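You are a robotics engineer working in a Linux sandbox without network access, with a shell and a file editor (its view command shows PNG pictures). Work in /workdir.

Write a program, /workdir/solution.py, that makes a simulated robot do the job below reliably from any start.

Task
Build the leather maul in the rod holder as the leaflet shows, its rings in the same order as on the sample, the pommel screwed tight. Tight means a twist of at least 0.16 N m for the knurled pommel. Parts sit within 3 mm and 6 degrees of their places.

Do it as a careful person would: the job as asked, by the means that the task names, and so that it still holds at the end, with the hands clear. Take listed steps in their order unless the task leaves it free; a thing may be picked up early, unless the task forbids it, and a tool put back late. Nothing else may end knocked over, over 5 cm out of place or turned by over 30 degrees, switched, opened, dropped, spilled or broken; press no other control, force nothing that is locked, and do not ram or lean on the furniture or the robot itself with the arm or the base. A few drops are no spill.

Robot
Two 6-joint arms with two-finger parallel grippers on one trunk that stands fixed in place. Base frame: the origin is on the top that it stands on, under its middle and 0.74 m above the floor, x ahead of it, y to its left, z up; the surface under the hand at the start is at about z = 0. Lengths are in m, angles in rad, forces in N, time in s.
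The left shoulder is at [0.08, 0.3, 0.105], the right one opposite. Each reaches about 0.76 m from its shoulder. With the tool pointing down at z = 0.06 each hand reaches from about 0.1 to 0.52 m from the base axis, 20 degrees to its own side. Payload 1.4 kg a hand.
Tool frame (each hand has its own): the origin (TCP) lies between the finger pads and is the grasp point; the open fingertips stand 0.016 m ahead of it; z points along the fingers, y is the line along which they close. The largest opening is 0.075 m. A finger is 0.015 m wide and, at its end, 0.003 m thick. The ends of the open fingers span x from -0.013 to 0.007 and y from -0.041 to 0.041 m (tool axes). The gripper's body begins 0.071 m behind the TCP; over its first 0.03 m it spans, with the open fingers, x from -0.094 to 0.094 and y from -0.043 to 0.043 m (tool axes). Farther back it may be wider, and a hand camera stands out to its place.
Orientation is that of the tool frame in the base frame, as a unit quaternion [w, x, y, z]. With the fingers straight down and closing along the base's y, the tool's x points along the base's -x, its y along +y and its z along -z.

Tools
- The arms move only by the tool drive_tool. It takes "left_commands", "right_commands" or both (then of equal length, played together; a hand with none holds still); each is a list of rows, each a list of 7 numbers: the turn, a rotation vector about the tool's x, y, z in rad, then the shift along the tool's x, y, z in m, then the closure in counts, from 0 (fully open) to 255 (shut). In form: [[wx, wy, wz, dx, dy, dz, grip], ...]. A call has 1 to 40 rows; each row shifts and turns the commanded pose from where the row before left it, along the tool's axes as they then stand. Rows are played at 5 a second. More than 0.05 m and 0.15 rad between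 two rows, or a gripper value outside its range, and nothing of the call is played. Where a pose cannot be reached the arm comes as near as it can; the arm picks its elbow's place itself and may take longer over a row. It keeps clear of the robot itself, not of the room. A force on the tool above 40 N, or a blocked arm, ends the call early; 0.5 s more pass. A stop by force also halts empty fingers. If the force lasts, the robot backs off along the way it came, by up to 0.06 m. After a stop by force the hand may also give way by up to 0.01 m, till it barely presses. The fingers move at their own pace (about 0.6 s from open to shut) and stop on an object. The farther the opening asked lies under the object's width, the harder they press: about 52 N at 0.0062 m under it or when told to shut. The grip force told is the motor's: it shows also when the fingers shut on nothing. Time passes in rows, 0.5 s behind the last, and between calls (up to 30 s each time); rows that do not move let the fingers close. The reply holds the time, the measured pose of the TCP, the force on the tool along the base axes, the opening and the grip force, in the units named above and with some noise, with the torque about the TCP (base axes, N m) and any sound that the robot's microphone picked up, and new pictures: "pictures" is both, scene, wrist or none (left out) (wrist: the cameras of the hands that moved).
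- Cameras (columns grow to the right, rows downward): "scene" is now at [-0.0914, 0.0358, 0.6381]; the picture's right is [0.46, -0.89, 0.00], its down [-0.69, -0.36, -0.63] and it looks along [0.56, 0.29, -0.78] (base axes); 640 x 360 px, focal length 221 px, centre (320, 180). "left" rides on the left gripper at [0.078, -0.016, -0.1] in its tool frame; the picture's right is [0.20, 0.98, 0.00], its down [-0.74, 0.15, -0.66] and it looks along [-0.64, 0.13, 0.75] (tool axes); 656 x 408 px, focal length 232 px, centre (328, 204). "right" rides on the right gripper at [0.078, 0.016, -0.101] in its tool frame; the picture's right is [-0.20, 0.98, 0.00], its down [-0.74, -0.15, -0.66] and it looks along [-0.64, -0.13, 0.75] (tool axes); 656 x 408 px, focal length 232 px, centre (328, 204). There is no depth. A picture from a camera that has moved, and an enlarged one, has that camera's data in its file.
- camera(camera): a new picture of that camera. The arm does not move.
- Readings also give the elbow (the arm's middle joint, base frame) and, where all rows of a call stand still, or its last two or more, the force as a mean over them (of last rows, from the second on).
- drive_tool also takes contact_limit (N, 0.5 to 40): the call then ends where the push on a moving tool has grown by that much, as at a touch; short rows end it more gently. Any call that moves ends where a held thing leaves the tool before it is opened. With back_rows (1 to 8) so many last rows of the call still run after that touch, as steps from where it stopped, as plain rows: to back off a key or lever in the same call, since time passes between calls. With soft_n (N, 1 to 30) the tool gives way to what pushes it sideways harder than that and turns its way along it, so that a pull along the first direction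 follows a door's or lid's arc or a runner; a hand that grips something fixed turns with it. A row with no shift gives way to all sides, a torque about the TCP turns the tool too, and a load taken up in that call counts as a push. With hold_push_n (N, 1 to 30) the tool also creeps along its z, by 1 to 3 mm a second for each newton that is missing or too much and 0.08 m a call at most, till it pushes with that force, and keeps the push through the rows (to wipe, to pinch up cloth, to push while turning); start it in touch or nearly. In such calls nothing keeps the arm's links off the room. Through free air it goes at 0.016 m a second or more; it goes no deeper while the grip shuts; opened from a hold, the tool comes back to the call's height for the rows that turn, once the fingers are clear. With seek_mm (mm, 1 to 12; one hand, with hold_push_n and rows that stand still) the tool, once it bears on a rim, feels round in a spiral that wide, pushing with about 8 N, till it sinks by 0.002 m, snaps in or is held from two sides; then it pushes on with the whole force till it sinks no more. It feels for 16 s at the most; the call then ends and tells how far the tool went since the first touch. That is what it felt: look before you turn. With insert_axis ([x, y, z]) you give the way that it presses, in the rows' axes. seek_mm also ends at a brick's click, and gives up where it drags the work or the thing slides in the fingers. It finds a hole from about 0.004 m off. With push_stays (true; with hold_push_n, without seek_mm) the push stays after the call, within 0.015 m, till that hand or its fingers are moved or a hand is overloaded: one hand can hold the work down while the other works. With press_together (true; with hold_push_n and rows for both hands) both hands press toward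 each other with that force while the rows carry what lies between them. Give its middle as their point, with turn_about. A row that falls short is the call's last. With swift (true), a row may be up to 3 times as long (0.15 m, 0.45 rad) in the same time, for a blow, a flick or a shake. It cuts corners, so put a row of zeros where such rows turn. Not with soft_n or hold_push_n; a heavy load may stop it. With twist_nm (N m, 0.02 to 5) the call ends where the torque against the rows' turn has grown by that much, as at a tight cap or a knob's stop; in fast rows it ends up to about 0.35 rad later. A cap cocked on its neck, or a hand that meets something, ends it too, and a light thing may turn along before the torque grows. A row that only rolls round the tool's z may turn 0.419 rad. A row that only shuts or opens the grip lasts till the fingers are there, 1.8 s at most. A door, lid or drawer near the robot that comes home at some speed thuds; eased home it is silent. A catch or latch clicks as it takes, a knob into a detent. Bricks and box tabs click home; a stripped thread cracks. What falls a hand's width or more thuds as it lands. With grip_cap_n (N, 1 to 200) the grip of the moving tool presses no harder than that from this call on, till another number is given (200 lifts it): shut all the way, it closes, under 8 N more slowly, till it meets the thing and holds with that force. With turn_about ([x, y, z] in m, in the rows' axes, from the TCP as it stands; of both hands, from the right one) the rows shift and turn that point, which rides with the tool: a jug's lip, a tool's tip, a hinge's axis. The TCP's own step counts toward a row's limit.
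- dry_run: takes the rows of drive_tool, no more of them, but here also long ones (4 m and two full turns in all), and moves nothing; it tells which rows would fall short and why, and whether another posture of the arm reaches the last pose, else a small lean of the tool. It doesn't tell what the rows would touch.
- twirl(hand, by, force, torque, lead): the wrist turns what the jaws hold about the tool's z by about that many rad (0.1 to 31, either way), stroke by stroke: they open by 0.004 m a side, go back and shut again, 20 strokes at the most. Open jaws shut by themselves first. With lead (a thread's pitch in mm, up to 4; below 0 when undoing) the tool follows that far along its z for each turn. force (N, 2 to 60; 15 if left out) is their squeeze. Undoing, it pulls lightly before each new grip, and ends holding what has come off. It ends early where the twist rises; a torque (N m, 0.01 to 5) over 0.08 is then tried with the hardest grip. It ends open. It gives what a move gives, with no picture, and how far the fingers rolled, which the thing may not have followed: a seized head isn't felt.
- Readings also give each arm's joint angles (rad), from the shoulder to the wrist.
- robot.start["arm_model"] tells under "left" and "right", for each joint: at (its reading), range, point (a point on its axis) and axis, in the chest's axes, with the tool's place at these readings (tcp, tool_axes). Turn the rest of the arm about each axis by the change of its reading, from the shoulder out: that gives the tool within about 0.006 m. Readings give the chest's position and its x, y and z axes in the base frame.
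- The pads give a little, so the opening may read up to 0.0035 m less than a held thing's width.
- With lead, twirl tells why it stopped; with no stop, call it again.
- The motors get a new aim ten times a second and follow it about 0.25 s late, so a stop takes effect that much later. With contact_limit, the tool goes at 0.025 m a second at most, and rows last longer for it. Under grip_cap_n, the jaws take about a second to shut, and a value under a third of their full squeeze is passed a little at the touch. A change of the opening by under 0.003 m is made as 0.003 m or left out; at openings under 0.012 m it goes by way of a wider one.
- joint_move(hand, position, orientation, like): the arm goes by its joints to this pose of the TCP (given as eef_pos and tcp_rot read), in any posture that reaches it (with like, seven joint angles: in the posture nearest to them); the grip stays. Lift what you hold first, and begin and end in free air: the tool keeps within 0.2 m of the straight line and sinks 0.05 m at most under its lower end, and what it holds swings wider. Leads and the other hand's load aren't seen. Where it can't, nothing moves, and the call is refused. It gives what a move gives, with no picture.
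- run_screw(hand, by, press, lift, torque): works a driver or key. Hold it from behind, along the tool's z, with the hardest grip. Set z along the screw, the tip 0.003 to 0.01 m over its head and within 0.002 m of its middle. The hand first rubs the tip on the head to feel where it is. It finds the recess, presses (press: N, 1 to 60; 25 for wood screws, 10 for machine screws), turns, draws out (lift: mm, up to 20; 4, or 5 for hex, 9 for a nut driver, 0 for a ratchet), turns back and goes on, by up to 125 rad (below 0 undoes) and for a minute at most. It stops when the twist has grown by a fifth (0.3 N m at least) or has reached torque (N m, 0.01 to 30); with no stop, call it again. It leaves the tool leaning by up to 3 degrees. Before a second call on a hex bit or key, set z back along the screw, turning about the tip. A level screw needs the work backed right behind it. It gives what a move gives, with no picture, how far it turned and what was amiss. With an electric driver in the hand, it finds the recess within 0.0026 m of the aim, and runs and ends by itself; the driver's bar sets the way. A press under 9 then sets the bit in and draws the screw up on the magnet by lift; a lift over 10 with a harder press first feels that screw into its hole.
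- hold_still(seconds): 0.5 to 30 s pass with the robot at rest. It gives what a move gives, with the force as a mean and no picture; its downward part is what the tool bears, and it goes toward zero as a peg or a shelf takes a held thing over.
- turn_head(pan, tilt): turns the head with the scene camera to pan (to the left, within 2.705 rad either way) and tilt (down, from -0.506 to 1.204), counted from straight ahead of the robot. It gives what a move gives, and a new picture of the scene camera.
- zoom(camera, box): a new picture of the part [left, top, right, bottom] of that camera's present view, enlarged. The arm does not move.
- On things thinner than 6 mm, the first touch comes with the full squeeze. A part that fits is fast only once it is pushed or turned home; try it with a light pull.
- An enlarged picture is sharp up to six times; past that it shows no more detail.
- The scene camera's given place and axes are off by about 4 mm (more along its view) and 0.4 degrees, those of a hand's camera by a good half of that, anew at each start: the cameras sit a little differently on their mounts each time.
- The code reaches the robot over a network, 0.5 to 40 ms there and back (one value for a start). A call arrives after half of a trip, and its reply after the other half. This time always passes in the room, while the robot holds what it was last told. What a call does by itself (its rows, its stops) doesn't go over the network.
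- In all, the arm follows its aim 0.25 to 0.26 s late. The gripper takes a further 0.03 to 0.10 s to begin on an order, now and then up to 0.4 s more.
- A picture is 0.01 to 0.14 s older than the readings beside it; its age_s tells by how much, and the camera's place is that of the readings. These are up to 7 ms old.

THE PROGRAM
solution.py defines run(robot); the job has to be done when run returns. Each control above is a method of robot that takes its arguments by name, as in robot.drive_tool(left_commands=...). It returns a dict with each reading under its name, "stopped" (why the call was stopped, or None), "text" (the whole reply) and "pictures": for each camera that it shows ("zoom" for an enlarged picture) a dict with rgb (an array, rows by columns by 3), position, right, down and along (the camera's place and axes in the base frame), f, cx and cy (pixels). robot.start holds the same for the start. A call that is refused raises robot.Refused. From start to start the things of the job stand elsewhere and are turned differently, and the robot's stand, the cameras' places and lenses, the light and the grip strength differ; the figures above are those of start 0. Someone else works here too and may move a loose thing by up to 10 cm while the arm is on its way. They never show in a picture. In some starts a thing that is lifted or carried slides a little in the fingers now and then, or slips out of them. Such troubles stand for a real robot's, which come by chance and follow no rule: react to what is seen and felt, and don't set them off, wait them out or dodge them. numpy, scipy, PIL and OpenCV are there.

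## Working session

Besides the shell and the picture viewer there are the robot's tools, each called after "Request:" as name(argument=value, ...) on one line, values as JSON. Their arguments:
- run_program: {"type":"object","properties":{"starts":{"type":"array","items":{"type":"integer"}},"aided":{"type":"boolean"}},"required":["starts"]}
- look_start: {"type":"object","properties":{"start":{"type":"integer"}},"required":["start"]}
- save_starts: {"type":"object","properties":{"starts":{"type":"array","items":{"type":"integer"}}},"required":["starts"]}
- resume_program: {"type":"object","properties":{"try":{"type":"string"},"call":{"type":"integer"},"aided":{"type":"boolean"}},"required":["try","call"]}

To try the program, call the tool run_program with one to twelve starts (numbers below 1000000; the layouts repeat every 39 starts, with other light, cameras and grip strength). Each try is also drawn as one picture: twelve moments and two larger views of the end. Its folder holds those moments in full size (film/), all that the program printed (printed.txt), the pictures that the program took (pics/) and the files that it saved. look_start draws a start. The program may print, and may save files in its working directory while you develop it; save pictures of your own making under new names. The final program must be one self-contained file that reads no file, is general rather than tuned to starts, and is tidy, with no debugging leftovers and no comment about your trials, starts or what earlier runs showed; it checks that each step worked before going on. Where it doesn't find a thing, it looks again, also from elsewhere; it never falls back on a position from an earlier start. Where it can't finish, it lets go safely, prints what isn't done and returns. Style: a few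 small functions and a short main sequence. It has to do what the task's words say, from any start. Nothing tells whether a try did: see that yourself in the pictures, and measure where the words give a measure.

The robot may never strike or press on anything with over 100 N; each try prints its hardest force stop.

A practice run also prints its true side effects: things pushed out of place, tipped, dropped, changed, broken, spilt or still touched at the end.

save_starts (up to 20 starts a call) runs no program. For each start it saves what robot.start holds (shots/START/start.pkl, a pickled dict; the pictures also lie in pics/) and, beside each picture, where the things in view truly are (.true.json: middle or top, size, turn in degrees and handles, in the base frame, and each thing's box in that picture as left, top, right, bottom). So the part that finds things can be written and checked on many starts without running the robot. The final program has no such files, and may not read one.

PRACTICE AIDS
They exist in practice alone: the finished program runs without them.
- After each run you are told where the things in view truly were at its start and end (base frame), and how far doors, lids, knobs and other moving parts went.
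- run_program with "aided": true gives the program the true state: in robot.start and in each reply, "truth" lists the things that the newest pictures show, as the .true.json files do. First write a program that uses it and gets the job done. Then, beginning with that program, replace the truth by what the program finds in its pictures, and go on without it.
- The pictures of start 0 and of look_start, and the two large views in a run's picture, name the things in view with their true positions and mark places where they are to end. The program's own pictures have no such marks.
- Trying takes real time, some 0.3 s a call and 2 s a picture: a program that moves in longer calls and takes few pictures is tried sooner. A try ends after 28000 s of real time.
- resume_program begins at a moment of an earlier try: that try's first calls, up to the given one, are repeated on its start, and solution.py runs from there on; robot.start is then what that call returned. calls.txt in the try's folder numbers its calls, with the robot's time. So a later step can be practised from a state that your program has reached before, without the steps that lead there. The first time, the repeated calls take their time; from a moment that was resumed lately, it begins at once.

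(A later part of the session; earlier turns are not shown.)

```bash
cd /workdir; cat src/55_plan.py src/60_pick.py
```

```text
# ---------------------------------------------------------------- choosing a hand and a grip

SEAT = .021
PROTRUSION = .066
BITES = {DISC: (2, 6), COLLAR: (0, 2), RING: (0, 3), WASHER: (-3, 0), POMMEL: (4, 8)}


def holds(kind):
    """Ways to hold a kind of part, as its pose in the tool's frame, with their costs."""
    if kind is ROD:
        level = itertools.product((62, 68, 76, 86, 100, 116), (.062, .054, .07, .1))
        for lean, height in [*level, (53, .14), (45, .155), (128, .05)]:
            R = pointing(0, lean * DEG)
            tool = Pose(UP * height - R @ [0, 0, .004], R)
            yield abs(height - .06) * 30 + abs(lean - 62) / 30, Thing(kind, tool.inverse)
        return
    for lean, bite in itertools.product((35, 29, 40, 45, 15, 0, -15, -28, -38), BITES[kind]):
        R = pointing(0, lean * DEG)
        corner = np.array([-.002 * np.sign(lean), 0, bite * MM])
        tool = Pose(corner - R @ FINGER[2 + (lean <= 0)], R)
        yield abs(lean - 35) / 15 + (bite != BITES[kind][0]), Thing(kind, tool.inverse)


def next_seat(bench):
    """Where the next part comes to rest."""
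    height = SEAT + ROD.shape[1].z[-1] + sum(part.kind.height for part in bench.built[1:]) if bench.built else SEAT
    return bench.holder.pose + UP * height


def tip_of(bench):
    return Pose(bench.holder.pose.p + UP * (SEAT + ROD.height))


def plunge(bench):
    """How far down the rod a hand can bring the next part."""
    return np.clip(tip_of(bench).p[2] - next_seat(bench).p[2], .018, PROTRUSION) - .009


def stations(bench, arm, hold, spare, step=15):
    """The tool's poses at which a held part stands in the socket or on the rod's tip."""
    things = [thing for thing in bench.obstacles(arm, parked=True) if thing not in bench.built[:1]]
    if hold.kind is ROD:
        arm.view.pose = arm.mount
        nearer = unit((hold.pose.inverse @ arm.mount.p) * FLAT) * .02
        in_sight = arm.view.shows(arm.view.project(hold.pose @ (nearer - UP * .003)))
        return bench.reaches(arm, next_seat(bench), hold, (0, HOVER), things, step, spare) if in_sight else []
    return bench.reaches(arm, tip_of(bench), hold, (0, -plunge(bench)), things, step, spare)


def cramped(bench, pose):
    return min(norm((arm.pivots[0] - pose.p) * FLAT) for arm in bench.arms) < .25


def picks(bench, parts, ways):
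    """The picks (part, arm, hold, tool's pose) of some parts in some ways (cost, arm, hold), the best first."""
    found = []
    for part, (cost, arm, hold) in itertools.product(parts, ways):
        things = [thing for thing in bench.obstacles(arm, parked=True) if thing is not part]
        if norm((part.pose.p - arm.pivots[0]) * FLAT) < .75:
            cost += 3 * max(.6 - part.quality, 0) + bench.whim()
            options = bench.reaches(arm, part.pose, hold, (.004, .025, HOVER), things)
            found += [(cost + extra + bench.whim(), part, arm, hold, pose) for extra, pose in options]
    return [pick[1:] for pick in sorted(found, key=lambda pick: pick[0])]


def allowed_picks(bench, parts, ways):
    """Those picks that the robot allows; it is asked about a few that are close to an arm's base."""
    asked = 0
    for part, arm, hold, pose in picks(bench, parts, ways):
        asked += cramped(bench, pose)
        if not cramped(bench, pose) or (asked < 20 or asked % 4 == 0) and arm.allowed(pose, standoff(part.kind, pose)):
            yield part, arm, hold, pose


def serving(bench, kind):
    """The ways (cost, arm, hold) in which a kind of part can be brought to its place."""
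    least = 5 if kind is ROD else 1
    ways = [(cost, arm, hold, stations(bench, arm, hold, 7 * DEG)) for arm in bench.arms for cost, hold in holds(kind)]
    ways = [(cost + found[least - 1][0], arm, hold) for cost, arm, hold, found in ways if len(found) >= least]
    return sorted(ways, key=lambda way: way[0])


def free_poses(bench, part, attitudes, arms):
    """Poses at which a part could rest on level ground with room round it, the handiest for some arms first."""
    others = [other for other in bench.fixed + bench.loose + bench.built
              if other not in (part, bench.top) and other.kind is not MAT]
    spiral = circle(np.arange(12) * 2.6)
    skin = np.vstack([np.linspace(UP * solid.z[0], UP * solid.z[-1], 12) + solid.r.max() * spiral
                      for solid in part.kind.shape])
    spots = np.mgrid[.12:.5:.03, -.6:.7:.03, 0:1].reshape(3, -1).T
    spots[:, 2] = ground(bench.fixed, spots)
    found = []
    for attitude in attitudes:
        points = spots[:, None] + attitude @ skin
        room = np.min([other.distance(points) for other in others], (0, 2))
        around = points[:, :, None] * FLAT + .015 * COMPASS
        level = np.ptp(ground(bench.fixed, around), axis=(1, 2)) == 0
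        level &= (bench.top.distance(around).max((1, 2)) < MM) & (around[..., 0].min((1, 2)) > .07)
        costs = sum((norm((spots - arm.pivots[0]) * FLAT) - .36) ** 2 for arm in arms) - room.clip(0, .06) / 4
        free = level & (room > .025)
        found += [(cost, attitude + spot) for cost, spot in zip(costs[free], spots[free])]
    return [pose for _, pose in sorted(found, key=lambda pair: pair[0])]


def set_down(bench, part, arm, hold, then):
    """Where to put a part so that it can then be picked up in one of some ways: the part there, and the tool's pose."""
    things = [thing for thing in bench.obstacles(arm, parked=True) if thing is not part]
    arms = {arm, *(way[1] for way in then[:1])}
    for attitudes in [headings(0, 1, 1)] + [lying(30)] * (part.kind is ROD):
        for pose in free_poses(bench, part, attitudes, arms)[:40 * len(attitudes)]:
            thing = Thing(part.kind, pose, part.colour)
            options = bench.reaches(arm, pose, hold, (.01, HOVER), things)
            options = [tool for _, tool in options if not cramped(bench, tool)]
            if options and (not then or any(not cramped(bench, pick[3]) for pick in picks(bench, [thing], then[:12]))):
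                return thing, options[0]


def confusion(bench, eye):
    """A cost for a view in which the sample stands behind the rod."""
    return max(1 - angle((tip_of(bench).p - eye) * FLAT, (bench.sample.pose.p - eye) * FLAT) / (15 * DEG), 0)


def watch_posture(bench, arm):
    """A posture from which an arm's camera sees the rod's tip across the other hand's line of sight."""
    tip, things, worker = tip_of(bench).p, bench.obstacles(arm), bench.other(arm)
    line, spots = unit(worker.pose.axis * FLAT), tip + .02 * COMPASS
    options = []
    choices = range(-90, 91, 15), (.2, .27, .34), (0, -25, 25, -50, 50), (55, 65)
    for swing, radius, yaw, lean in itertools.product(*choices):
        heading = arm.bearing(tip) + swing * DEG
        place = arm.pivots[0] * FLAT + radius * circle(heading) + UP * .32
        pose = Pose(place, pointing(heading + yaw * DEG, lean * DEG))
        eye = pose @ arm.mount
        right, down, along = eye.inverse @ tip
        in_view = abs(right) < .9 * along and .2 * along + .06 < -down < .85 * along - .04
        q = arm.solve(pose, 4 * DEG) if in_view and norm(pose.p - tip) > .14 else None
        if q is not None:
            view_cost = abs(unit((tip - eye.p) * FLAT) @ line) + 2 * norm(tip - eye.p)
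            cost = view_cost + radius + .2 * span(arm.q, q) + abs(yaw) / 300
            options.append((cost + confusion(bench, eye.p) + .3 * bench.whim(), q, eye.p))
    for _, q, eye in sorted(options, key=lambda option: option[0]):
        if bench.gaps(arm, q, WIDEST, None, things).min() > .025 and things[-1].distance(arm.forward(q).p) > .09:
            if not things[-1].hides(spots, eye).any() and bench.gaps(arm, q, WIDEST, None, things[-1:])[0, 0] > .06:
                return q


# ---------------------------------------------------------------- picking up and putting down

def slack(across, height, tilt=.02, spin=.1):
    return np.array([across * MM, across * MM, height * MM, tilt, tilt, spin])


def mate(hold, near, place):
    """The tool's pose, close to another, at which what it holds stands at a place."""
    R = align(near.R @ hold.pose.axis, place.axis) @ near.R
    return Pose(place.p - R @ hold.pose.p, R)


def rise(arm):
    """Draws a hand up and back from where it starts, over the standing rod and under the shelf."""
    steps = {"left": [(0, .15, 5), (0, .215, 21), (0, .3, 42)],
             "right": [(0, .125, 25), (.05, .2, 38), (.07, .3, 45)]}[arm.hand]
    arm.drive([Pose(arm.pose.p * FLAT + [-back, 0, height], pointing(0, lean * DEG)) for back, height, lean in steps])
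    arm.follow(arm.sweep(arm.q, PARKED))


def locate(bench, arm, part, shift, tilt, zoom, others=()):
    """The pose of a part as the hand's camera sees it, near the known one or one of some others."""
    if part.kind is ROD:
        picture, shape = arm.look(part.pose @ (UP * .035), zoom * .7), ROD.shape[1:]
    else:
        picture, shape = arm.look(part.middle, zoom), part.kind.shape
    covers = [arm.fingers(), *((thing.kind.shape, thing.pose) for thing in bench.tall)]
    pose, quality = best_match(fit(picture, shape, guess, shift, tilt, covers=covers) for guess in (part.pose, *others))
    if quality < .4:
        bench.empty.append(part.middle)
        raise Trouble(f"the {part.kind.name} is not where it was")
    return pose


def way_out(bench, arm):
    """Straight up, or else first low along the rod's length and away from what it lies under or beside."""
    lift, rod = arm.pose + UP * HOVER, arm.pose @ arm.held.pose
    line = rod @ np.linspace(UP * 0, UP * ROD.height, 20)

    def room(start, shift):
        points = line + np.linspace(start, start + shift, 5)[1:, None]
        return np.min([thing.distance(points) for thing in bench.tall], (0, 2))

    if arm.held.kind is not ROD or rod.axis[2] > .7 or room(UP * 0, UP * HOVER).min() > .02:
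        return [lift]
    backs = [np.cross(UP, rod.axis) * side - rod.axis * FLAT * .13 for side in (-.03, 0, .03)]
    back = max(backs, key=lambda back: room(UP * .02, back).sum())
    return [arm.pose + UP * .02, arm.pose + UP * .03 + back, lift + back]


def pick(bench, part, arm, hold, pose):
    """Finds a part with the hand's camera, grips it and lifts it."""
    away, expected = standoff(part.kind, pose), part.pose
    arm.opening = gape(part.kind)
    bench.travel(arm, arm.solve(pose + away))
    rests = [] if part.kind is ROD else resting(bench.fixed, part.kind, expected.p)
    others = [rest for rest in rests if rest.axis @ expected.axis < .98]
    part.pose = arm.learn(locate(bench, arm, part, leeway(UP, .008, .011), .06, 2.5, others), expected)
    above = mate(hold, pose, part.pose) + away
    astray = norm(part.pose.p - expected.p) > .035 or angle(part.pose.axis, expected.axis) > 12 * DEG
    if astray or arm.solve(above, 0) is None:
        raise Misjudged(f"the {part.kind.name} lies otherwise than it seemed")
    arm.refuge = above
    arm.glide([arm.refuge + away * share for share in (-.15, -.6)], .02)
    part.pose = locate(bench, arm, part, .003, .03, 3.5)
    goal = mate(hold, pose, part.pose)
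    arm.glide([goal + away * .33, goal + away * .1], .008)
    arm.nudge(goal + UP * .003, hold.pose @ (UP * norm(hold.pose.p)), slack(1.2, 1.5, .03), 3)
    arm.glide([goal + UP * -.003], .004)
    arm.jaws(0, grip_cap_n=part.kind.squeeze)
    check_grip(arm, part.kind)
    bench.loose.remove(part)
    arm.held, arm.refuge = Thing(part.kind, hold.pose, part.colour), None
    arm.bear(arm.q)
    arm.glide(way_out(bench, arm), .015, .6)
    check_grip(arm, part.kind)


def check_grip(arm, kind):
    if abs(arm.width - 2 * kind.waist + .001) > .005:
        raise Trouble(f"the {kind.name} is not in the fingers")


def see_held(arm, picture, slide, covers=()):
    """Measures how a part sits in the fingers, where it may have slid by about so much, and gives its pose."""
    kind, guess, covers = arm.held.kind, arm.pose @ arm.held.pose, [arm.fingers(), *covers]
    check_grip(arm, kind)
    if kind is ROD:
        fits = [fit(picture, kind.shape, guess, leeway(guess.axis, .004, .003), .03, .08, covers)]
        for spin in headings(-30, 30, 15) if slide > .005 else ():
            fits.append(fit(picture, kind.shape, guess @ spin, leeway(guess.axis, slide, .004), .08, .12, covers))
    else:
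        shift = leeway(arm.pose.R[:, 1], slide / 2, slide)
        fits = [fit(picture, kind.shape, guess, shift, (.02, 30 * slide), covers=covers)]
    arm.held.pose = arm.pose.inverse @ certain(best_match(fits), f"{kind.name} in the fingers", .4)
    return arm.pose @ arm.held.pose


def inspect(arm):
    """Looks for a part in the fingers after it has been carried."""
    if arm.held.kind is ROD:
        return see_held(arm, arm.look(arm.pose @ arm.held.pose @ (UP * .01), 1.6), .02)
    return see_held(arm, arm.look(arm.pose @ arm.held.middle, 3), .005)


def release(arm):
    """Opens the fingers and draws them clear of what they held."""
    kind = arm.held.kind
    arm.jaws(gape(kind))
    arm.held = None
    arm.bear(arm.q)
    arm.glide([arm.pose + standoff(kind, arm.pose)], .012, .5)


def put_down(bench, arm, then=()):
    """Stands what a hand holds on a free place."""
    with suppress(Trouble):
        inspect(arm)
    found = set_down(bench, arm.held, arm, arm.held, then)
    if not found:
        raise Trouble(f"there is no place for the {arm.held.kind.name}")
    thing, pose = found
    bench.travel(arm, arm.solve(pose + UP * HOVER))
    with suppress(Trouble):
        inspect(arm)
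    pose = mate(arm.held, pose, thing.pose)
    arm.glide([pose + UP * .015])
    arm.nudge(pose + UP * .013, arm.held.pose.p, slack(4, 3, .015), 2)
    arm.press(-UP, 2, 3)
    bench.loose.append(thing)
    release(arm)


def fetch(bench, parts, ways):
    """Picks up one of some parts in one of some ways, if need be after bringing it within reach. Gives the arm."""
    choice = next(allowed_picks(bench, parts, ways), None)
    if choice is None:
        bench.park()
        choice = next(allowed_picks(bench, parts, ways), None)
    if choice is None:
        any_way = [(cost, arm, hold) for arm in bench.arms for cost, hold in holds(parts[0].kind)]
        relays = allowed_picks(bench, parts, any_way)
        relay = next((relay for relay in itertools.islice(relays, 12) if set_down(bench, *relay[:3], ways)), None)
        if relay:
            pick(bench, *relay)
            put_down(bench, relay[1], ways)
            choice = next(allowed_picks(bench, bench.loose[-1:], ways), None)
    if choice is None:
        bench.empty += [part.middle for part in parts if bench.least_gap]
        bench.least_gap = -.005
        raise Trouble(f"the {parts[0].kind.name} is out of reach")
    pick(bench, *choice)
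    return choice[1]
```

```bash
cd /workdir; cat src/70_fit.py src/90_main.py
```

```text
# ---------------------------------------------------------------- putting the maul together

def stack(parts, origin):
    """The top of a stack of parts as plain cylinders, measured from an origin."""
    return [Solid([(part.kind.radius / MM, ((part.pose.p - origin.p)[2] + z) / MM) for z in (0, part.kind.height)])
            for part in parts[-4:]]


class Aim:
    """The mouth at which a held part has to enter, as the hand sees it."""

    def __init__(self, bench, arm, mouth, step):
        options = [(cost + confusion(bench, (pose @ arm.mount).p) + bench.whim(), pose)
                   for cost, pose in stations(bench, arm, arm.held, 3 * DEG, step)]
        if not options:
            raise Trouble(f"the {arm.held.kind.name} cannot be brought to its place in this grip")
        self.bench, self.arm, self.mouth = bench, arm, mouth
        self.station = min(options, key=lambda option: option[0])[1]

    def pose(self, height):
        """The tool's pose with the part so high over the mouth."""
        return mate(self.arm.held, self.station, self.mouth + self.mouth.axis * height)

    def enter(self):
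        """Centres the part over the mouth and lowers it in."""
        arm = self.arm
        for _ in range(4):
            for doubt in (.002, .001, .001, .001, .001):
                miss = self.look(doubt)
                if norm(miss * FLAT) < self.play and miss[2] < .005:
                    break
                arm.nudge(self.pose(.003), arm.held.pose.p, slack(.4, 1, spin=self.twist))
            arm.refuge = self.pose(.04)
            arm.nudge(self.pose(-.003), arm.held.pose.p, slack(.4, 1, .05), 1)
            depth = self.push()
            if depth > .0035:
                return
            arm.glide([arm.pose + UP * (.008 + depth)], .006)
        raise Trouble(f"the {arm.held.kind.name} does not go in")


class SocketAim(Aim):
    """The rod's hexagon and the holder's socket."""
    play, twist = .0006, .012

    def __init__(self, bench, arm):
        inspect(arm)
        super().__init__(bench, arm, bench.holder.pose + UP * HOLDER.height, 60)

    def pose(self, height):
        poses = [self.mouth @ (spin + UP * height) @ self.arm.held.pose.inverse for spin in headings(0, 360, 60)]
        return min(poses, key=lambda pose: angle(pose.axis, self.station.axis))

    def look(self, doubt, zoom=2):
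        """Measures anew, and gives the rod's foot from the mouth; without doubt, the mouth stays as it was seen."""
        arm, holder = self.arm, self.mouth @ Pose(-UP * HOLDER.height)
        picture = arm.look(arm.pose @ arm.held.pose.p, zoom)
        rod = see_held(arm, picture, .004, [(HOLDER.shape[1:], holder)])
        if doubt:
            seen = fit(picture, HOLDER.shape + SOCKET, holder, doubt, 6 * doubt, 6 * doubt, [(ROD.shape, rod)])
            holder = certain(seen, HOLDER.name, .4)
            self.mouth = holder @ Pose(UP * HOLDER.height)
        return self.mouth.inverse @ rod.p

    def approach(self):
        """Carries the rod to just over the socket, by way of a place from which the whole holder is in sight."""
        arm, back = self.arm, -unit(self.station.axis * FLAT) * .025
        self.bench.travel(arm, arm.solve(self.pose(.044)))
        inspect(arm)
        arm.refuge = self.pose(.044)
        arm.glide([self.pose(.026) + back])
        self.look(.01, 1.4)
        arm.glide([self.pose(.012) + back])
        self.look(.003, 1.7)
        arm.glide([self.pose(.008)], .008)

    def push(self):
        """Pushes on, a little harder if the hexagon sticks, and gives how deep it is."""
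        for height in (-.007, -.01):
            self.arm.glide([self.pose(height)], .004)
            depth = -self.look(0)[2]
            if not .0015 < depth < .005:
                break
        return depth


class TipAim(Aim):
    """A part and the rod's tip; their distance from the hand is checked from the side by the other hand."""
    play, twist = .0007, .1

    def __init__(self, bench, arm):
        tip, self.watcher = tip_of(bench), bench.other(arm)
        super().__init__(bench, arm, bench.sightings.get((arm, "own"), tip), 15)
        self.side, self.stack = bench.sightings.get((self.watcher, "side"), tip), stack(bench.built[1:], tip)

    def look(self, doubt, first=False):
        """Measures anew, and gives the held part's place from the tip."""
        arm = self.arm
        picture = arm.look((arm.pose @ arm.held.pose.p + self.mouth.p) / 2 - UP * .015 * first, 1.8 if first else 3.5)
        part = see_held(arm, picture, .005 if first else .002)
        covers = [(arm.held.kind.shape, part), arm.fingers()] + [(self.stack, self.mouth)] * (not first)
        seen = fit(picture, TIP + self.stack * first, self.mouth, doubt, min(6 * doubt, .035), covers=covers)
        tip = certain(seen, "rod's tip")
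        self.mouth = Pose(part @ self.from_side(part, tip, unit(tip.p - picture.pose.p), first), tip.R)
        self.bench.sightings.update({(arm, "own"): self.mouth, (self.watcher, "side"): self.side})
        return self.mouth.inverse @ part.p

    def from_side(self, part, tip, ray, first):
        """The tip's place from the part, with what the own camera cannot tell along its ray taken from the side."""
        kind, fingers = self.arm.held.kind, [Placed(self.arm.fingers()[0][0], self.arm.held.pose.inverse)]
        side = Pose(self.side.p, align(tip.axis, self.side.axis) @ tip.R)
        guess, ray = side @ tip.inverse @ part, side.R @ tip.R.T @ ray
        sight = side.p - self.watcher.pose @ self.watcher.mount.p
        picture = self.watcher.look((side.p + guess.p) / 2, min(norm(sight) * (9 if first else 21), 6))
        if first:
            rod = [Placed(solid, part.inverse @ tip) for solid in TIP + self.stack]
            rough = certain(fit(picture, kind.shape + fingers + rod, guess, .014, .04, .04), "rod from the side", .3)
            seen = fit(picture, kind.shape + fingers, rough, leeway(sight, .008, .003), .04, .04)
        else:
            seen = fit(picture, kind.shape, guess, leeway(sight, .003, .0015), (0, .03), covers=[(fingers, guess)])
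        seen = certain(seen, f"{kind.name} from the side", .25)
        side += seen.p - guess.p
        shift = np.transpose([ray * .0025, unit(np.cross(UP, sight)) * .0005, UP * .0015]) * (1 + first)
        covers = [(kind.shape + fingers, seen)] + [(self.stack, side)] * (not first)
        found = fit(picture, TIP + self.stack * first, side, shift, .015 * (1 + first), covers=covers)
        self.side = certain(found, "rod's tip from the side", .3)
        return seen.inverse @ self.side.p

    def approach(self):
        """Carries the part to just over the tip."""
        self.bench.travel(self.arm, self.arm.solve(self.pose(.04)))
        self.bench.travel(self.watcher, watch_posture(self.bench, self.watcher))
        self.look(.011, True)
        self.arm.refuge = self.pose(.04)
        self.arm.glide([self.pose(.03), self.pose(.012)])

    def push(self):
        """Pushes on, and gives how deep the tip is in the part. A pommel that has gone on must not be lifted again."""
        arm = self.arm
        arm.glide([self.pose(-.009)], .004)
        if arm.held.kind is not POMMEL:
            see_held(arm, arm.look(arm.pose @ arm.held.middle, 3.5), .002)
        part = self.mouth.inverse @ arm.pose @ arm.held.pose
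        return -part.p[2] if arm.held.kind is POMMEL or norm(part.p * FLAT) < .004 and part.axis[2] > .97 else 0


def seat_rod(bench, arm):
    """Stands the rod with its hexagon in the holder's socket."""
    aim = SocketAim(bench, arm)
    aim.approach()
    aim.enter()
    arm.glide([aim.pose(SEAT - HOLDER.height)], .004)
    arm.refuge = None
    bench.loose.append(Thing(ROD, next_seat(bench)))
    release(arm)


def thread(bench, arm):
    """Puts a part on the rod and lets it slide home."""
    aim = TipAim(bench, arm)
    aim.approach()
    aim.enter()
    arm.glide([aim.pose(0) + UP * -plunge(bench)], .01)
    arm.jaws(gape(arm.held.kind))
    arm.held = None
    arm.bear(arm.q)
    arm.glide([arm.refuge], .02, .7)


def landed(bench, kind):
    """Whether the head's camera sees the next part in its place, allowing for how far off it saw those below."""
    place = next_seat(bench) + bench.squint
    rod = [(ROD.shape, bench.built[0].pose + bench.squint)] if bench.built else []
    pixel = bench.wide.project(place @ (UP * kind.height / 2))
    picture = enlarge(bench.robot, "scene", bench.wide, pixel, 2.5 if kind is ROD else 6)
    if kind is POMMEL:
        return kind.off_colour(band_colour(picture, bench.wood, place, .02)) < .33
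    arms = [([arm.balls(arm.q) for arm in bench.arms], Pose(np.zeros(3)))]
    shift = np.transpose([UP * .008, unit(np.cross(UP, place.p - picture.pose.p)) * .002, np.zeros(3)])
    pose, quality = fit(picture, ROD.shape[1:] if kind is ROD else kind.shape, place, shift, covers=rod + arms)
    there = quality > (.45 if kind is WASHER else .33) and norm(pose.p - place.p) < .006
    bench.squint += there * (pose.p - place.p) / 2
    return there


# ---------------------------------------------------------------- the job

MOST_SETBACKS = 25


def sequence(bench):
    """The parts in the order in which they go on: kind and leather."""
    rings = [(RING, name) for name in bench.order]
    return [(ROD, None)] + [(DISC, None)] * DISC.count + [(COLLAR, None), *rings, (WASHER, None), (POMMEL, None)]


def find(bench, kind, name):
    """The loose parts of a kind and a leather; if none is known, the hands look for one."""
    for _ in itertools.chain([None], bench.look_around(kind)):
        parts = [part for part in bench.loose if part.kind is kind and (name is None or leather(part.colour) == name)]
        if parts:
            return parts
    raise Trouble(f"no {kind.name} of the right kind is in sight")


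def back_off(arm):
    """Draws a hand clear of its work; it opens unless it carries something."""
    if arm.held and arm.width < .002:
        arm.held = None
    if not arm.held and not arm.opening:
        arm.jaws(max(arm.width + .02, .05))
    arm.bear(arm.q)
    refuge, arm.refuge = arm.refuge, None
    with suppress(Trouble):
        if refuge:
            arm.glide([refuge], enough=0)


def add_part(bench, kind, name):
    """Fetches the next part and puts it in its place."""
    parts, ways = find(bench, kind, name), serving(bench, kind)
    try:
        arm = fetch(bench, parts, ways)
    except Misjudged:
        arm = fetch(bench, parts, ways)
    place = seat_rod if kind is ROD else thread
    try:
        place(bench, arm)
    except Trouble:
        back_off(arm)
        if not arm.held:
            raise
        bench.setbacks += 1
        place(bench, arm)
    if not landed(bench, kind):
        bench.park()
        if not landed(bench, kind):
            raise Trouble(f"the {kind.name} is not in its place")
    bench.add(kind)


def clear_hands(bench):
    for arm in bench.arms:
        back_off(arm)
        if arm.held:
            put_down(bench, arm)
    bench.park()


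def take_stock(bench):
    """Empties the hands and sees how far the maul is and where the parts are."""
    clear_hands(bench)
    bench.built = [part for part in bench.built if part.kind is not POMMEL]
    if bench.order:
        kind, _ = sequence(bench)[len(bench.built)]
        if landed(bench, kind):
            bench.add(kind)
    if len(bench.built) < len(sequence(bench)):
        bench.survey()


def build(bench):
    take_stock(bench)
    for arm in bench.arms:
        if not arm.offsets.any():
            with suppress(Trouble):
                bench.calibrate(arm)
    for kind, name in sequence(bench)[len(bench.built):]:
        add_part(bench, kind, name)
    tighten(bench)
    clear_hands(bench)


def run(robot):
    bench, troubles = Bench(robot), (Trouble, robot.Refused)
    for arm in bench.arms:
        with suppress(*troubles):
            rise(arm)
    for _ in range(MOST_SETBACKS):
        try:
            build(bench)
            print("The maul is built and its pommel is tight.")
            return
        except troubles as trouble:
            print(f"Setback: {trouble}.")
            bench.setbacks += 1
    with suppress(*troubles):
        clear_hands(bench)
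    count = sum(kind.count for kind in PARTS)
    print(f"Not done: {len(bench.built)} of {count} parts are in place, and the pommel is not tight.")
```

View /tmp/chk52.png

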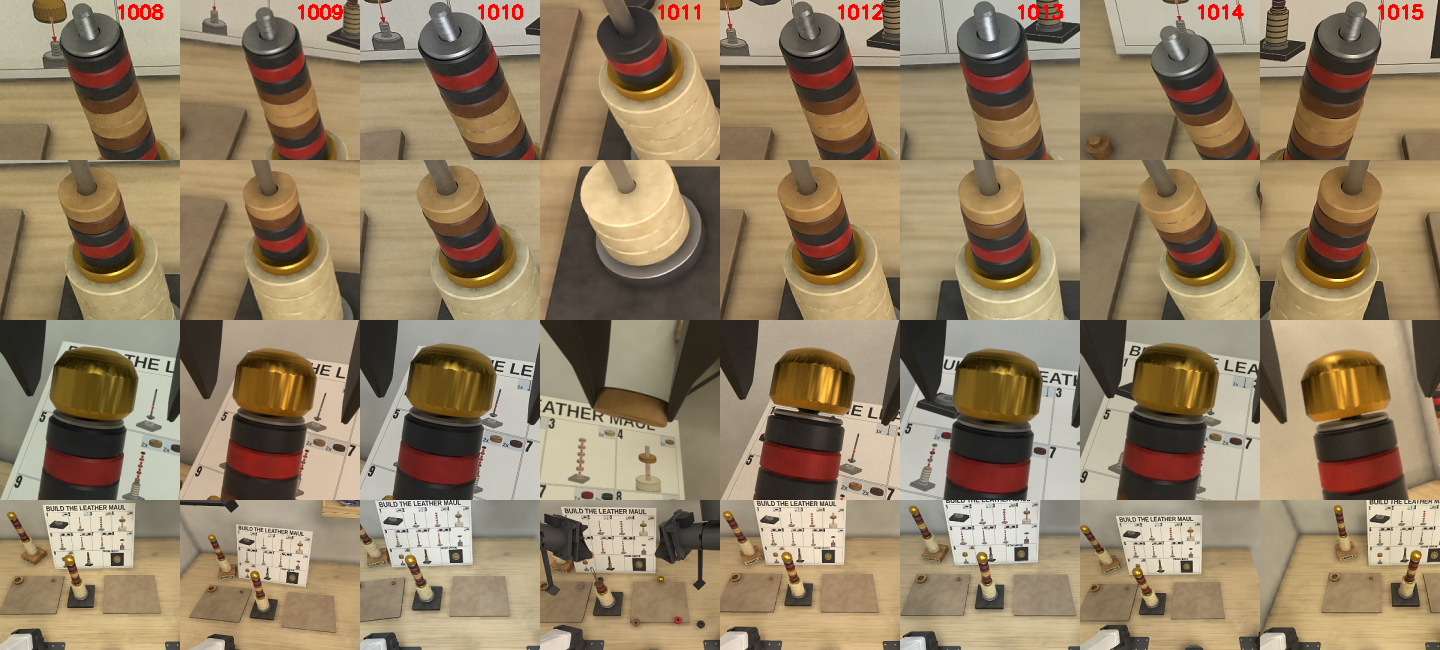

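View /workdir/runs/052_start1011/film.png

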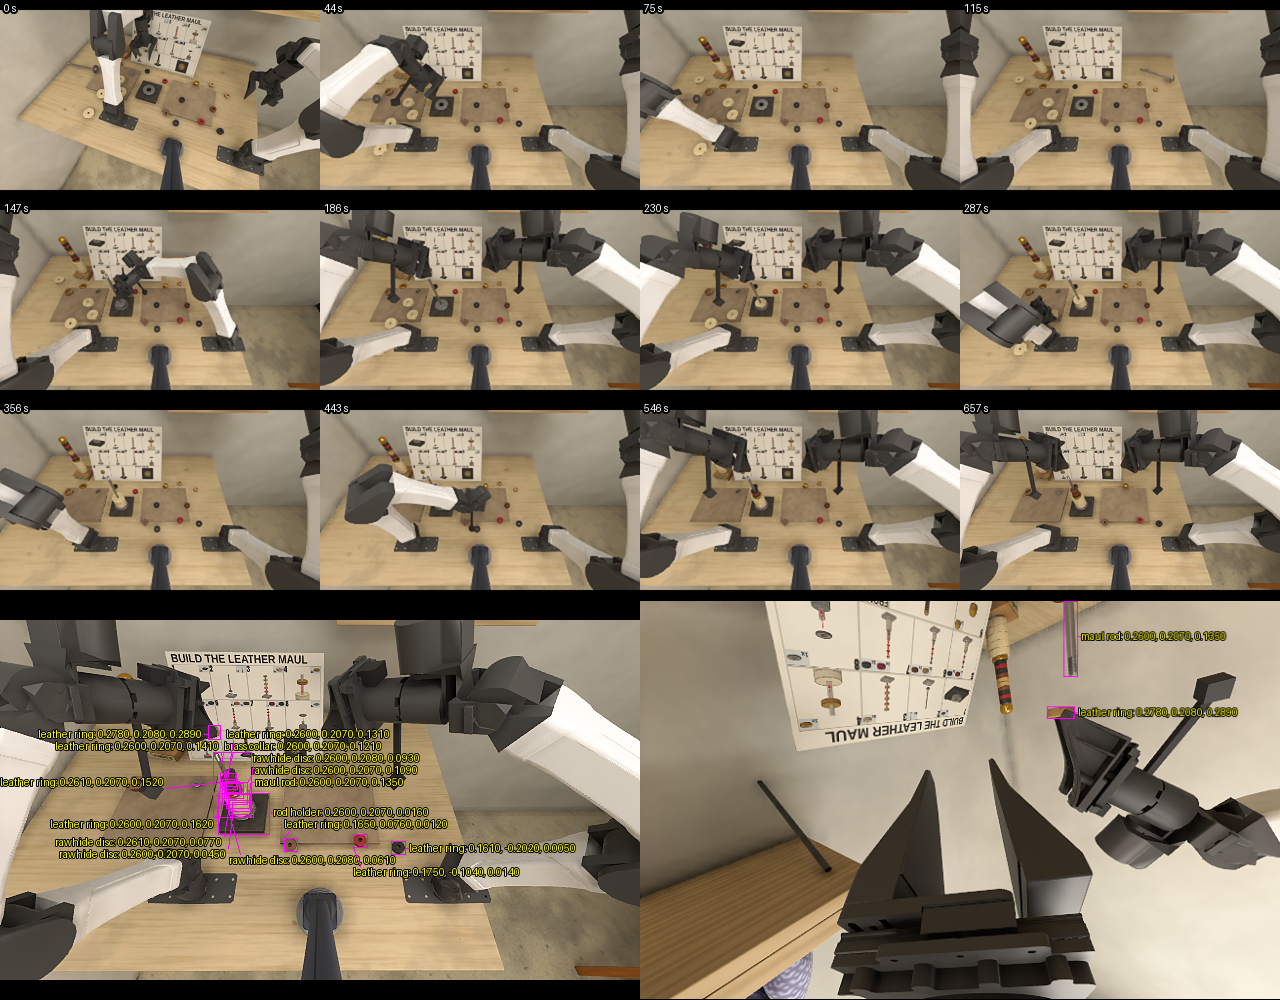

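```bash
cd /workdir; cat src/50_bench.py; tail -75 runs/052_start1011/calls.txt | cut -c1-200 | head -50; ls runs/052_start1011/pics | grep png | tail -45 | tr '\n' ' '
```

```text
# ---------------------------------------------------------------- what stands where, and ways round it

HOVER = .055


class Bench:
    """Both arms and all that is known to stand round them."""

    def __init__(self, robot):
        self.robot, self.arms = robot, [Arm(robot, hand) for hand in ("left", "right")]
        self.fixed, self.loose, self.built, self.empty, self.order = [], [], [], [], []
        self.setbacks, self.least_gap, self.random = 0, 0., np.random.default_rng(0)
        self.sightings, self.squint = {}, np.zeros(3)

    def whim(self):
        """A chance cost, so that a step that has failed is tried in another way."""
        return self.random.random() * min(self.setbacks, 3)

    @property
    def tall(self):
        return [thing for thing in self.fixed if thing.kind in (SAMPLE, LEAFLET)]

    def other(self, arm):
        return self.arms[arm is self.arms[0]]

    def park(self):
        for arm in self.arms:
            self.travel(arm, PARKED)

    def add(self, kind):
        self.built.append(Thing(kind, next_seat(self)))
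        self.loose = [thing for thing in self.loose if thing.kind is not ROD]
        self.setbacks, self.least_gap = 0, 0.

    def survey(self):
        """Looks at the whole bench with the arms parked; after repeated setbacks, with the head turned otherwise."""
        pan, tilt = self.random.uniform([-.2, .9], [.2, 1.]).tolist() if self.setbacks > 1 else (0., 1.)
        pictures = photograph(self.robot, pan, tilt)
        self.wide, view = pictures[0], overhead(pictures)
        self.wood = np.median(view.rgb[550:700, 700:1000], (0, 1))
        scan = Scan(view, self.wood)
        if not self.order:
            self.find_fixtures(scan)
        self.loose = []
        for thing in self.spot(scan, [kind for kind in (*PARTS, STAND) if self.missing(kind)]):
            self.loose += [thing] * bool(self.missing(thing.kind))

    def find_fixtures(self, scan):
        """Finds all that stays where it is, and reads the order of the rings from the sample."""
        self.top = find_top(scan)
        self.blind(scan)
        leaflet = find_leaflet(scan, self.top)
        scan.wipe(leaflet)
        self.holder = find_holder(scan)
        self.sample, picture = find_sample(self.robot, self.wide, scan)
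        scan.wipe(self.sample)
        self.pedestal = scan.fixture(PEDESTAL, [pose + self.sample.pose.p for pose in headings(-45, 45, 15)], .1)
        self.fixed = [self.top, self.holder, self.sample, self.pedestal, leaflet, *find_mats(scan),
                      *find_room(self.top, self.holder), *MOUNTS]
        self.order = ring_order(picture, self.wood * exposure(picture, self.wide), self.sample.pose)

    def calibrate(self, arm):
        """Shows an arm the holder from two sides, so that it learns how far its readings are off."""
        holder, things = self.holder, self.obstacles(arm, parked=True)
        aims = [pointing(arm.bearing(holder.middle) + yaw * DEG, lean * DEG)
                for yaw in (-20, 0, 20) for lean in (0, 15, 30, 45)]
        qs = [q for q in (arm.solve(Pose(holder.middle - R[:, 2] * .15, R), 10 * DEG) for R in aims) if q is not None]
        gaps = [self.gaps(arm, q, WIDEST, None, things) for q in qs]
        qs = [q for q, gap in zip(qs, gaps) if gap.min() > .03 and gap[:-1].min() > .05]
        for q in max(itertools.combinations(qs, 2), key=lambda pair: norm(pair[0] - pair[1]), default=qs):
            self.travel(arm, q)
            picture = arm.look(holder.middle, 1.4)
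            guesses = [holder.pose + shift for shift in (0 * UP, *.022 * COMPASS @ arm.pose.R.T)]
            fits = [fit(picture, HOLDER.shape + SOCKET, guess, .012, .06, .05, [arm.fingers()]) for guess in guesses]
            arm.learn(certain(best_match(fits), HOLDER.name, .45), holder.pose)

    def look_around(self, kind):
        """Looks for a kind of part with the hands' cameras, and pauses after each view."""
        views = (45, -90), (0, -90), (-45, 90), (0, 90), (-60, -90), (90, 90)
        for (swing, roll), arm in itertools.product(views, self.arms):
            side = np.sign(arm.pivots[0, 1]) * DEG
            R = pointing(swing * side, 35 * DEG) @ turn(UP * roll * side)
            q = arm.solve(Pose(arm.pivots[0] * FLAT + .2 * circle(swing * side) + UP * .28, R))
            if self.gaps(arm, q, WIDEST, None, self.obstacles(arm, parked=True)).min() > .02:
                self.travel(arm, q)
                wide = Picture(self.robot.camera(camera=arm.hand)["pictures"][arm.hand])
                quarters = [enlarge(self.robot, arm.hand, wide, wide.size * k, 1.9) for k in np.ndindex(2, 2)]
                view = overhead([arm.mended(picture) for picture in (wide, *quarters)])
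                spots = np.mgrid[0:.5:.01, -.7:.7:.01, 0:1].reshape(3, -1).T
                bare = spots[(self.top.distance(spots) < MM) & (ground(self.fixed, spots) == 0)]
                colours = sample(view.rgb.astype("f4"), view.project(bare))
                scan = Scan(view, np.median(colours[colours.min(1) > 0], 0))
                for thing in self.spot(scan, [kind]):
                    known = any(other.distance(thing.middle) <= .025 for other in self.loose if other.kind is kind)
                    if thing.quality > .5 and not known:
                        self.loose.append(thing)
                yield

    def blind(self, scan):
        """Wipes what is not loose from a scan."""
        corners = self.top.corners[:4]
        scan.open &= scan.patch(np.vstack([corners, corners + [.3, 0, 0]]))
        for arm in self.arms:
            scan.wipe_arm(arm)
        for thing in MOUNTS + self.built + self.tall:
            scan.wipe(thing)

    def spot(self, scan, kinds):
        """The things of some kinds in a scan, the most certain first; less certain where a hand has found nothing."""
        self.blind(scan)
        seen = find_rod(scan, self.fixed) if ROD in kinds else []
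        for thing in (Thing(Kind("boss", HOLDER.shape[1:]), self.holder.pose), self.pedestal, *seen):
            scan.wipe(thing)
        seen += find_round(scan, self.fixed, [kind for kind in kinds if kind is not ROD])
        for thing in seen:
            thing.quality -= .2 * sum(norm(thing.middle - place) < .015 for place in self.empty)
            thing.quality *= self.top.distance(thing.middle * FLAT) < MM
        return sorted((thing for thing in seen if thing.quality > .3), key=lambda thing: -thing.quality)

    def missing(self, kind):
        return kind.count - sum(thing.kind is kind for thing in self.loose + self.built)

    def gaps(self, arm, qs, opening, held, things):
        """For some postures, how far the arm stays from each thing, and last from itself."""
        points, radii, links = arm.body(qs, opening, held)
        gaps = [(thing.distance(points[:, links > 0]) - radii[links > 0]).min(1) for thing in things]
        near, far = links < 2, links > 2
        own = norm(points[:, near, None] - points[:, None, far]) - radii[near, None] - radii[far]
        ahead = circle(np.atleast_2d(qs)[:, 0] * arm.axes[0, 2])
        wrist = ((points[:, links == 4][:, 0] - arm.pivots[0]) * ahead).sum(1)
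        return np.array(gaps + [np.minimum(own.min((1, 2)) + .005, wrist - .055)])

    def obstacles(self, arm, parked=False):
        """All that an arm must keep off, with the other arm as it stands or as it would be parked."""
        other = self.other(arm)
        return self.fixed + self.loose + self.built + [other.balls(PARKED if parked else other.q)]

    def clear(self, arm, start, goal, things):
        """Whether the way that is straight in the joints keeps a margin, which may shrink toward its ends."""
        along = np.linspace(0, span(start, goal), int(span(start, goal) / .02) + 2)
        gaps = self.gaps(arm, np.linspace(start, goal, len(along)), max(arm.opening, arm.width), arm.held, things)
        gaps[-2] -= .015
        ramps = np.minimum(gaps[:, :1] + .12 * along, gaps[:, -1:] + .12 * along[::-1])
        return (gaps >= np.minimum(ramps - .003, .025)).all()

    def route(self, arm, goal, things):
        """Postures that lead to a goal: straight, or by way of one or two others."""
        if self.clear(arm, arm.q, goal, things):
            return [goal]
        shares, pulls, spreads = self.random.random((3, 300, 1))
        qs = arm.q + shares * (goal - arm.q)
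        qs[:, 1:] += (2 * pulls - .7).clip(0, 1) * (TUCKED - qs)[:, 1:]
        qs += spreads * self.random.normal(size=qs.shape) * [.45, .5, .5, .5, .4, .5]
        qs = qs.clip(arm.range[:, 0] + .06, arm.range[:, 1] - .06)
        free = self.gaps(arm, qs, max(arm.opening, arm.width), arm.held, things).min(0) > .028
        qs = np.vstack([arm.q, goal, PARKED, qs[free]])
        clear = cache(lambda i, j: i == j or self.clear(arm, qs[i], qs[j], things))
        lengths = span(arm.q, qs)[:, None] + span(qs[:, None], qs) + span(qs, goal) - .08 * np.eye(len(qs))
        for i, j in zip(*np.unravel_index(np.argsort(lengths, None), lengths.shape)):
            if clear(0, i) and clear(j, 1) and clear(i, j):
                return [qs[i], qs[j], goal]
            if clear.cache_info().misses > 1500:
                return None

    def travel(self, arm, goal):
        """Moves an arm to a posture; the other one gives way if need be."""
        if goal is None:
            raise Trouble("a pose is out of reach")
        if span(arm.q, goal) < .025:
            return
        things = self.obstacles(arm)
        room = self.gaps(arm, goal, WIDEST, arm.held, things[-1:])[0, 0]
        crowded = room < .05 and span(self.other(arm).q, PARKED) > .025
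        way = None if crowded else self.route(arm, goal, things)
        for mover in (self.other(arm), arm):
            if way is None and goal is not PARKED:
                self.travel(mover, PARKED)
                way = self.route(arm, goal, self.obstacles(arm))
        if way is None:
            raise Trouble(f"the {arm.hand} arm has no free way")
        arm.bear(goal)
        arm.refuge = None
        arm.follow([q for a, b in zip([arm.q] + way, way) if span(a, b) for q in arm.sweep(a, b)])

    def reaches(self, arm, place, hold, lifts, things, step=15, spare=4 * DEG):
        """The tool's poses round a place's axis at which it holds a thing there, with their costs, the best first."""
        poses = [place @ spin @ hold.pose.inverse for spin in headings(0, 360, step)]
        ways = [(pose, [pose + UP * lift for lift in lifts] + [pose + standoff(hold.kind, pose)]) for pose in poses]
        ways = [(pose, way) for pose, way in ways if arm.solve(way[0]) is not None]
        found = [(pose, [arm.solve(stop, spare) for stop in way]) for pose, way in ways]
        found = [(pose, qs) for pose, qs in found if all(q is not None for q in qs)]
        if not found:
            return []
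        qs = np.array([qs for _, qs in found])
        gaps = self.gaps(arm, qs.reshape(-1, 6), gape(hold.kind), None, things).reshape(-1, *qs.shape[:2]).min(2)
        below = [isinstance(thing, Thing) and thing.corners[:, 2].max() < place.p[2] + .002 for thing in things]
        room = gaps[~np.array([*below, False])].min(0)
        strain = (((qs - arm.range.mean(1)) / np.ptp(arm.range, axis=1) * 2) ** 4)[..., 1:].sum(2).max(1)
        costs = strain + 2 * (1 - room / .02).clip(0) ** 2 + .2 * abs(qs[:, 0, 5])
        options = [(cost, pose) for cost, (pose, _), gap in zip(costs, found, gaps.min(0)) if gap > self.least_gap]
        return sorted(options, key=lambda option: option[0])


def gape(kind):
    return min(2 * kind.waist + .026, WIDEST)


def standoff(kind, pose):
    """The way back from a pose at which the fingers are round a part."""
    return -pose.axis * .07 if kind is ROD else UP * HOVER


def span(a, b):
    """About how far the hand goes between two postures."""
    return norm((b - a) * [.45, .45, .35, .25, .2, .12])
482 575.0 s zoom
483 577.0 s drive_tool
484 577.0 s zoom
485 577.2 s zoom
486 578.5 s drive_tool
487 579.4 s drive_tool
488 580.3 s drive_tool
489 581.2 s drive_tool
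490 582.3 s drive_tool
491 582.3 s zoom
492 582.5 s zoom
493 583.6 s drive_tool
494 584.9 s drive_tool
495 584.9 s zoom
496 587.1 s drive_tool
497 588.0 s drive_tool
498 590.0 s drive_tool
499 590.0 s zoom
500 596.1 s drive_tool
501 602.6 s drive_tool
502 602.6 s zoom
503 604.3 s drive_tool
504 604.3 s zoom
505 606.2 s drive_tool
506 607.3 s drive_tool
507 608.4 s drive_tool
508 609.3 s drive_tool
509 610.6 s drive_tool
510 613.6 s drive_tool
511 615.3 s drive_tool
512 621.0 s drive_tool
513 625.6 s drive_tool
514 625.6 s zoom
515 626.0 s zoom
516 628.0 s drive_tool
517 628.0 s zoom
518 628.2 s zoom
519 630.0 s drive_tool
520 630.9 s drive_tool
521 631.8 s drive_tool
522 632.7 s drive_tool
523 633.6 s drive_tool
524 633.6 s zoom
525 635.4 s drive_tool
526 635.5 s zoom
527 635.8 s zoom
528 638.0 s drive_tool
529 638.0 s zoom
530 638.2 s zoom
531 639.9 s drive_tool
510_zoom.png 520_zoom.png 521_zoom.png 524_zoom.png 525_zoom.png 531_zoom.png 532_zoom.png 535_zoom.png 539_zoom.png 542_zoom.png 544_zoom.png 555_zoom.png 556_zoom.png 558_zoom.png 559_zoom.png 565_zoom.png 567_zoom.png 568_zoom.png 570_zoom.png 571_zoom.png 574_zoom.png 575_zoom.png 576_zoom.png 577_zoom.png 578_zoom.png 579_zoom.png 580_zoom.png 581_zoom.png 582_zoom.png 583_zoom.png 584_zoom.png 585_zoom.png 586_zoom.png 587_zoom.png 588_zoom.png 589_zoom.png 590_zoom.png 591_zoom.png 592_zoom.png 593_zoom.png 594_zoom.png 595_zoom.png 596_zoom.png 597_zoom.png 598_zoom.png 
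```

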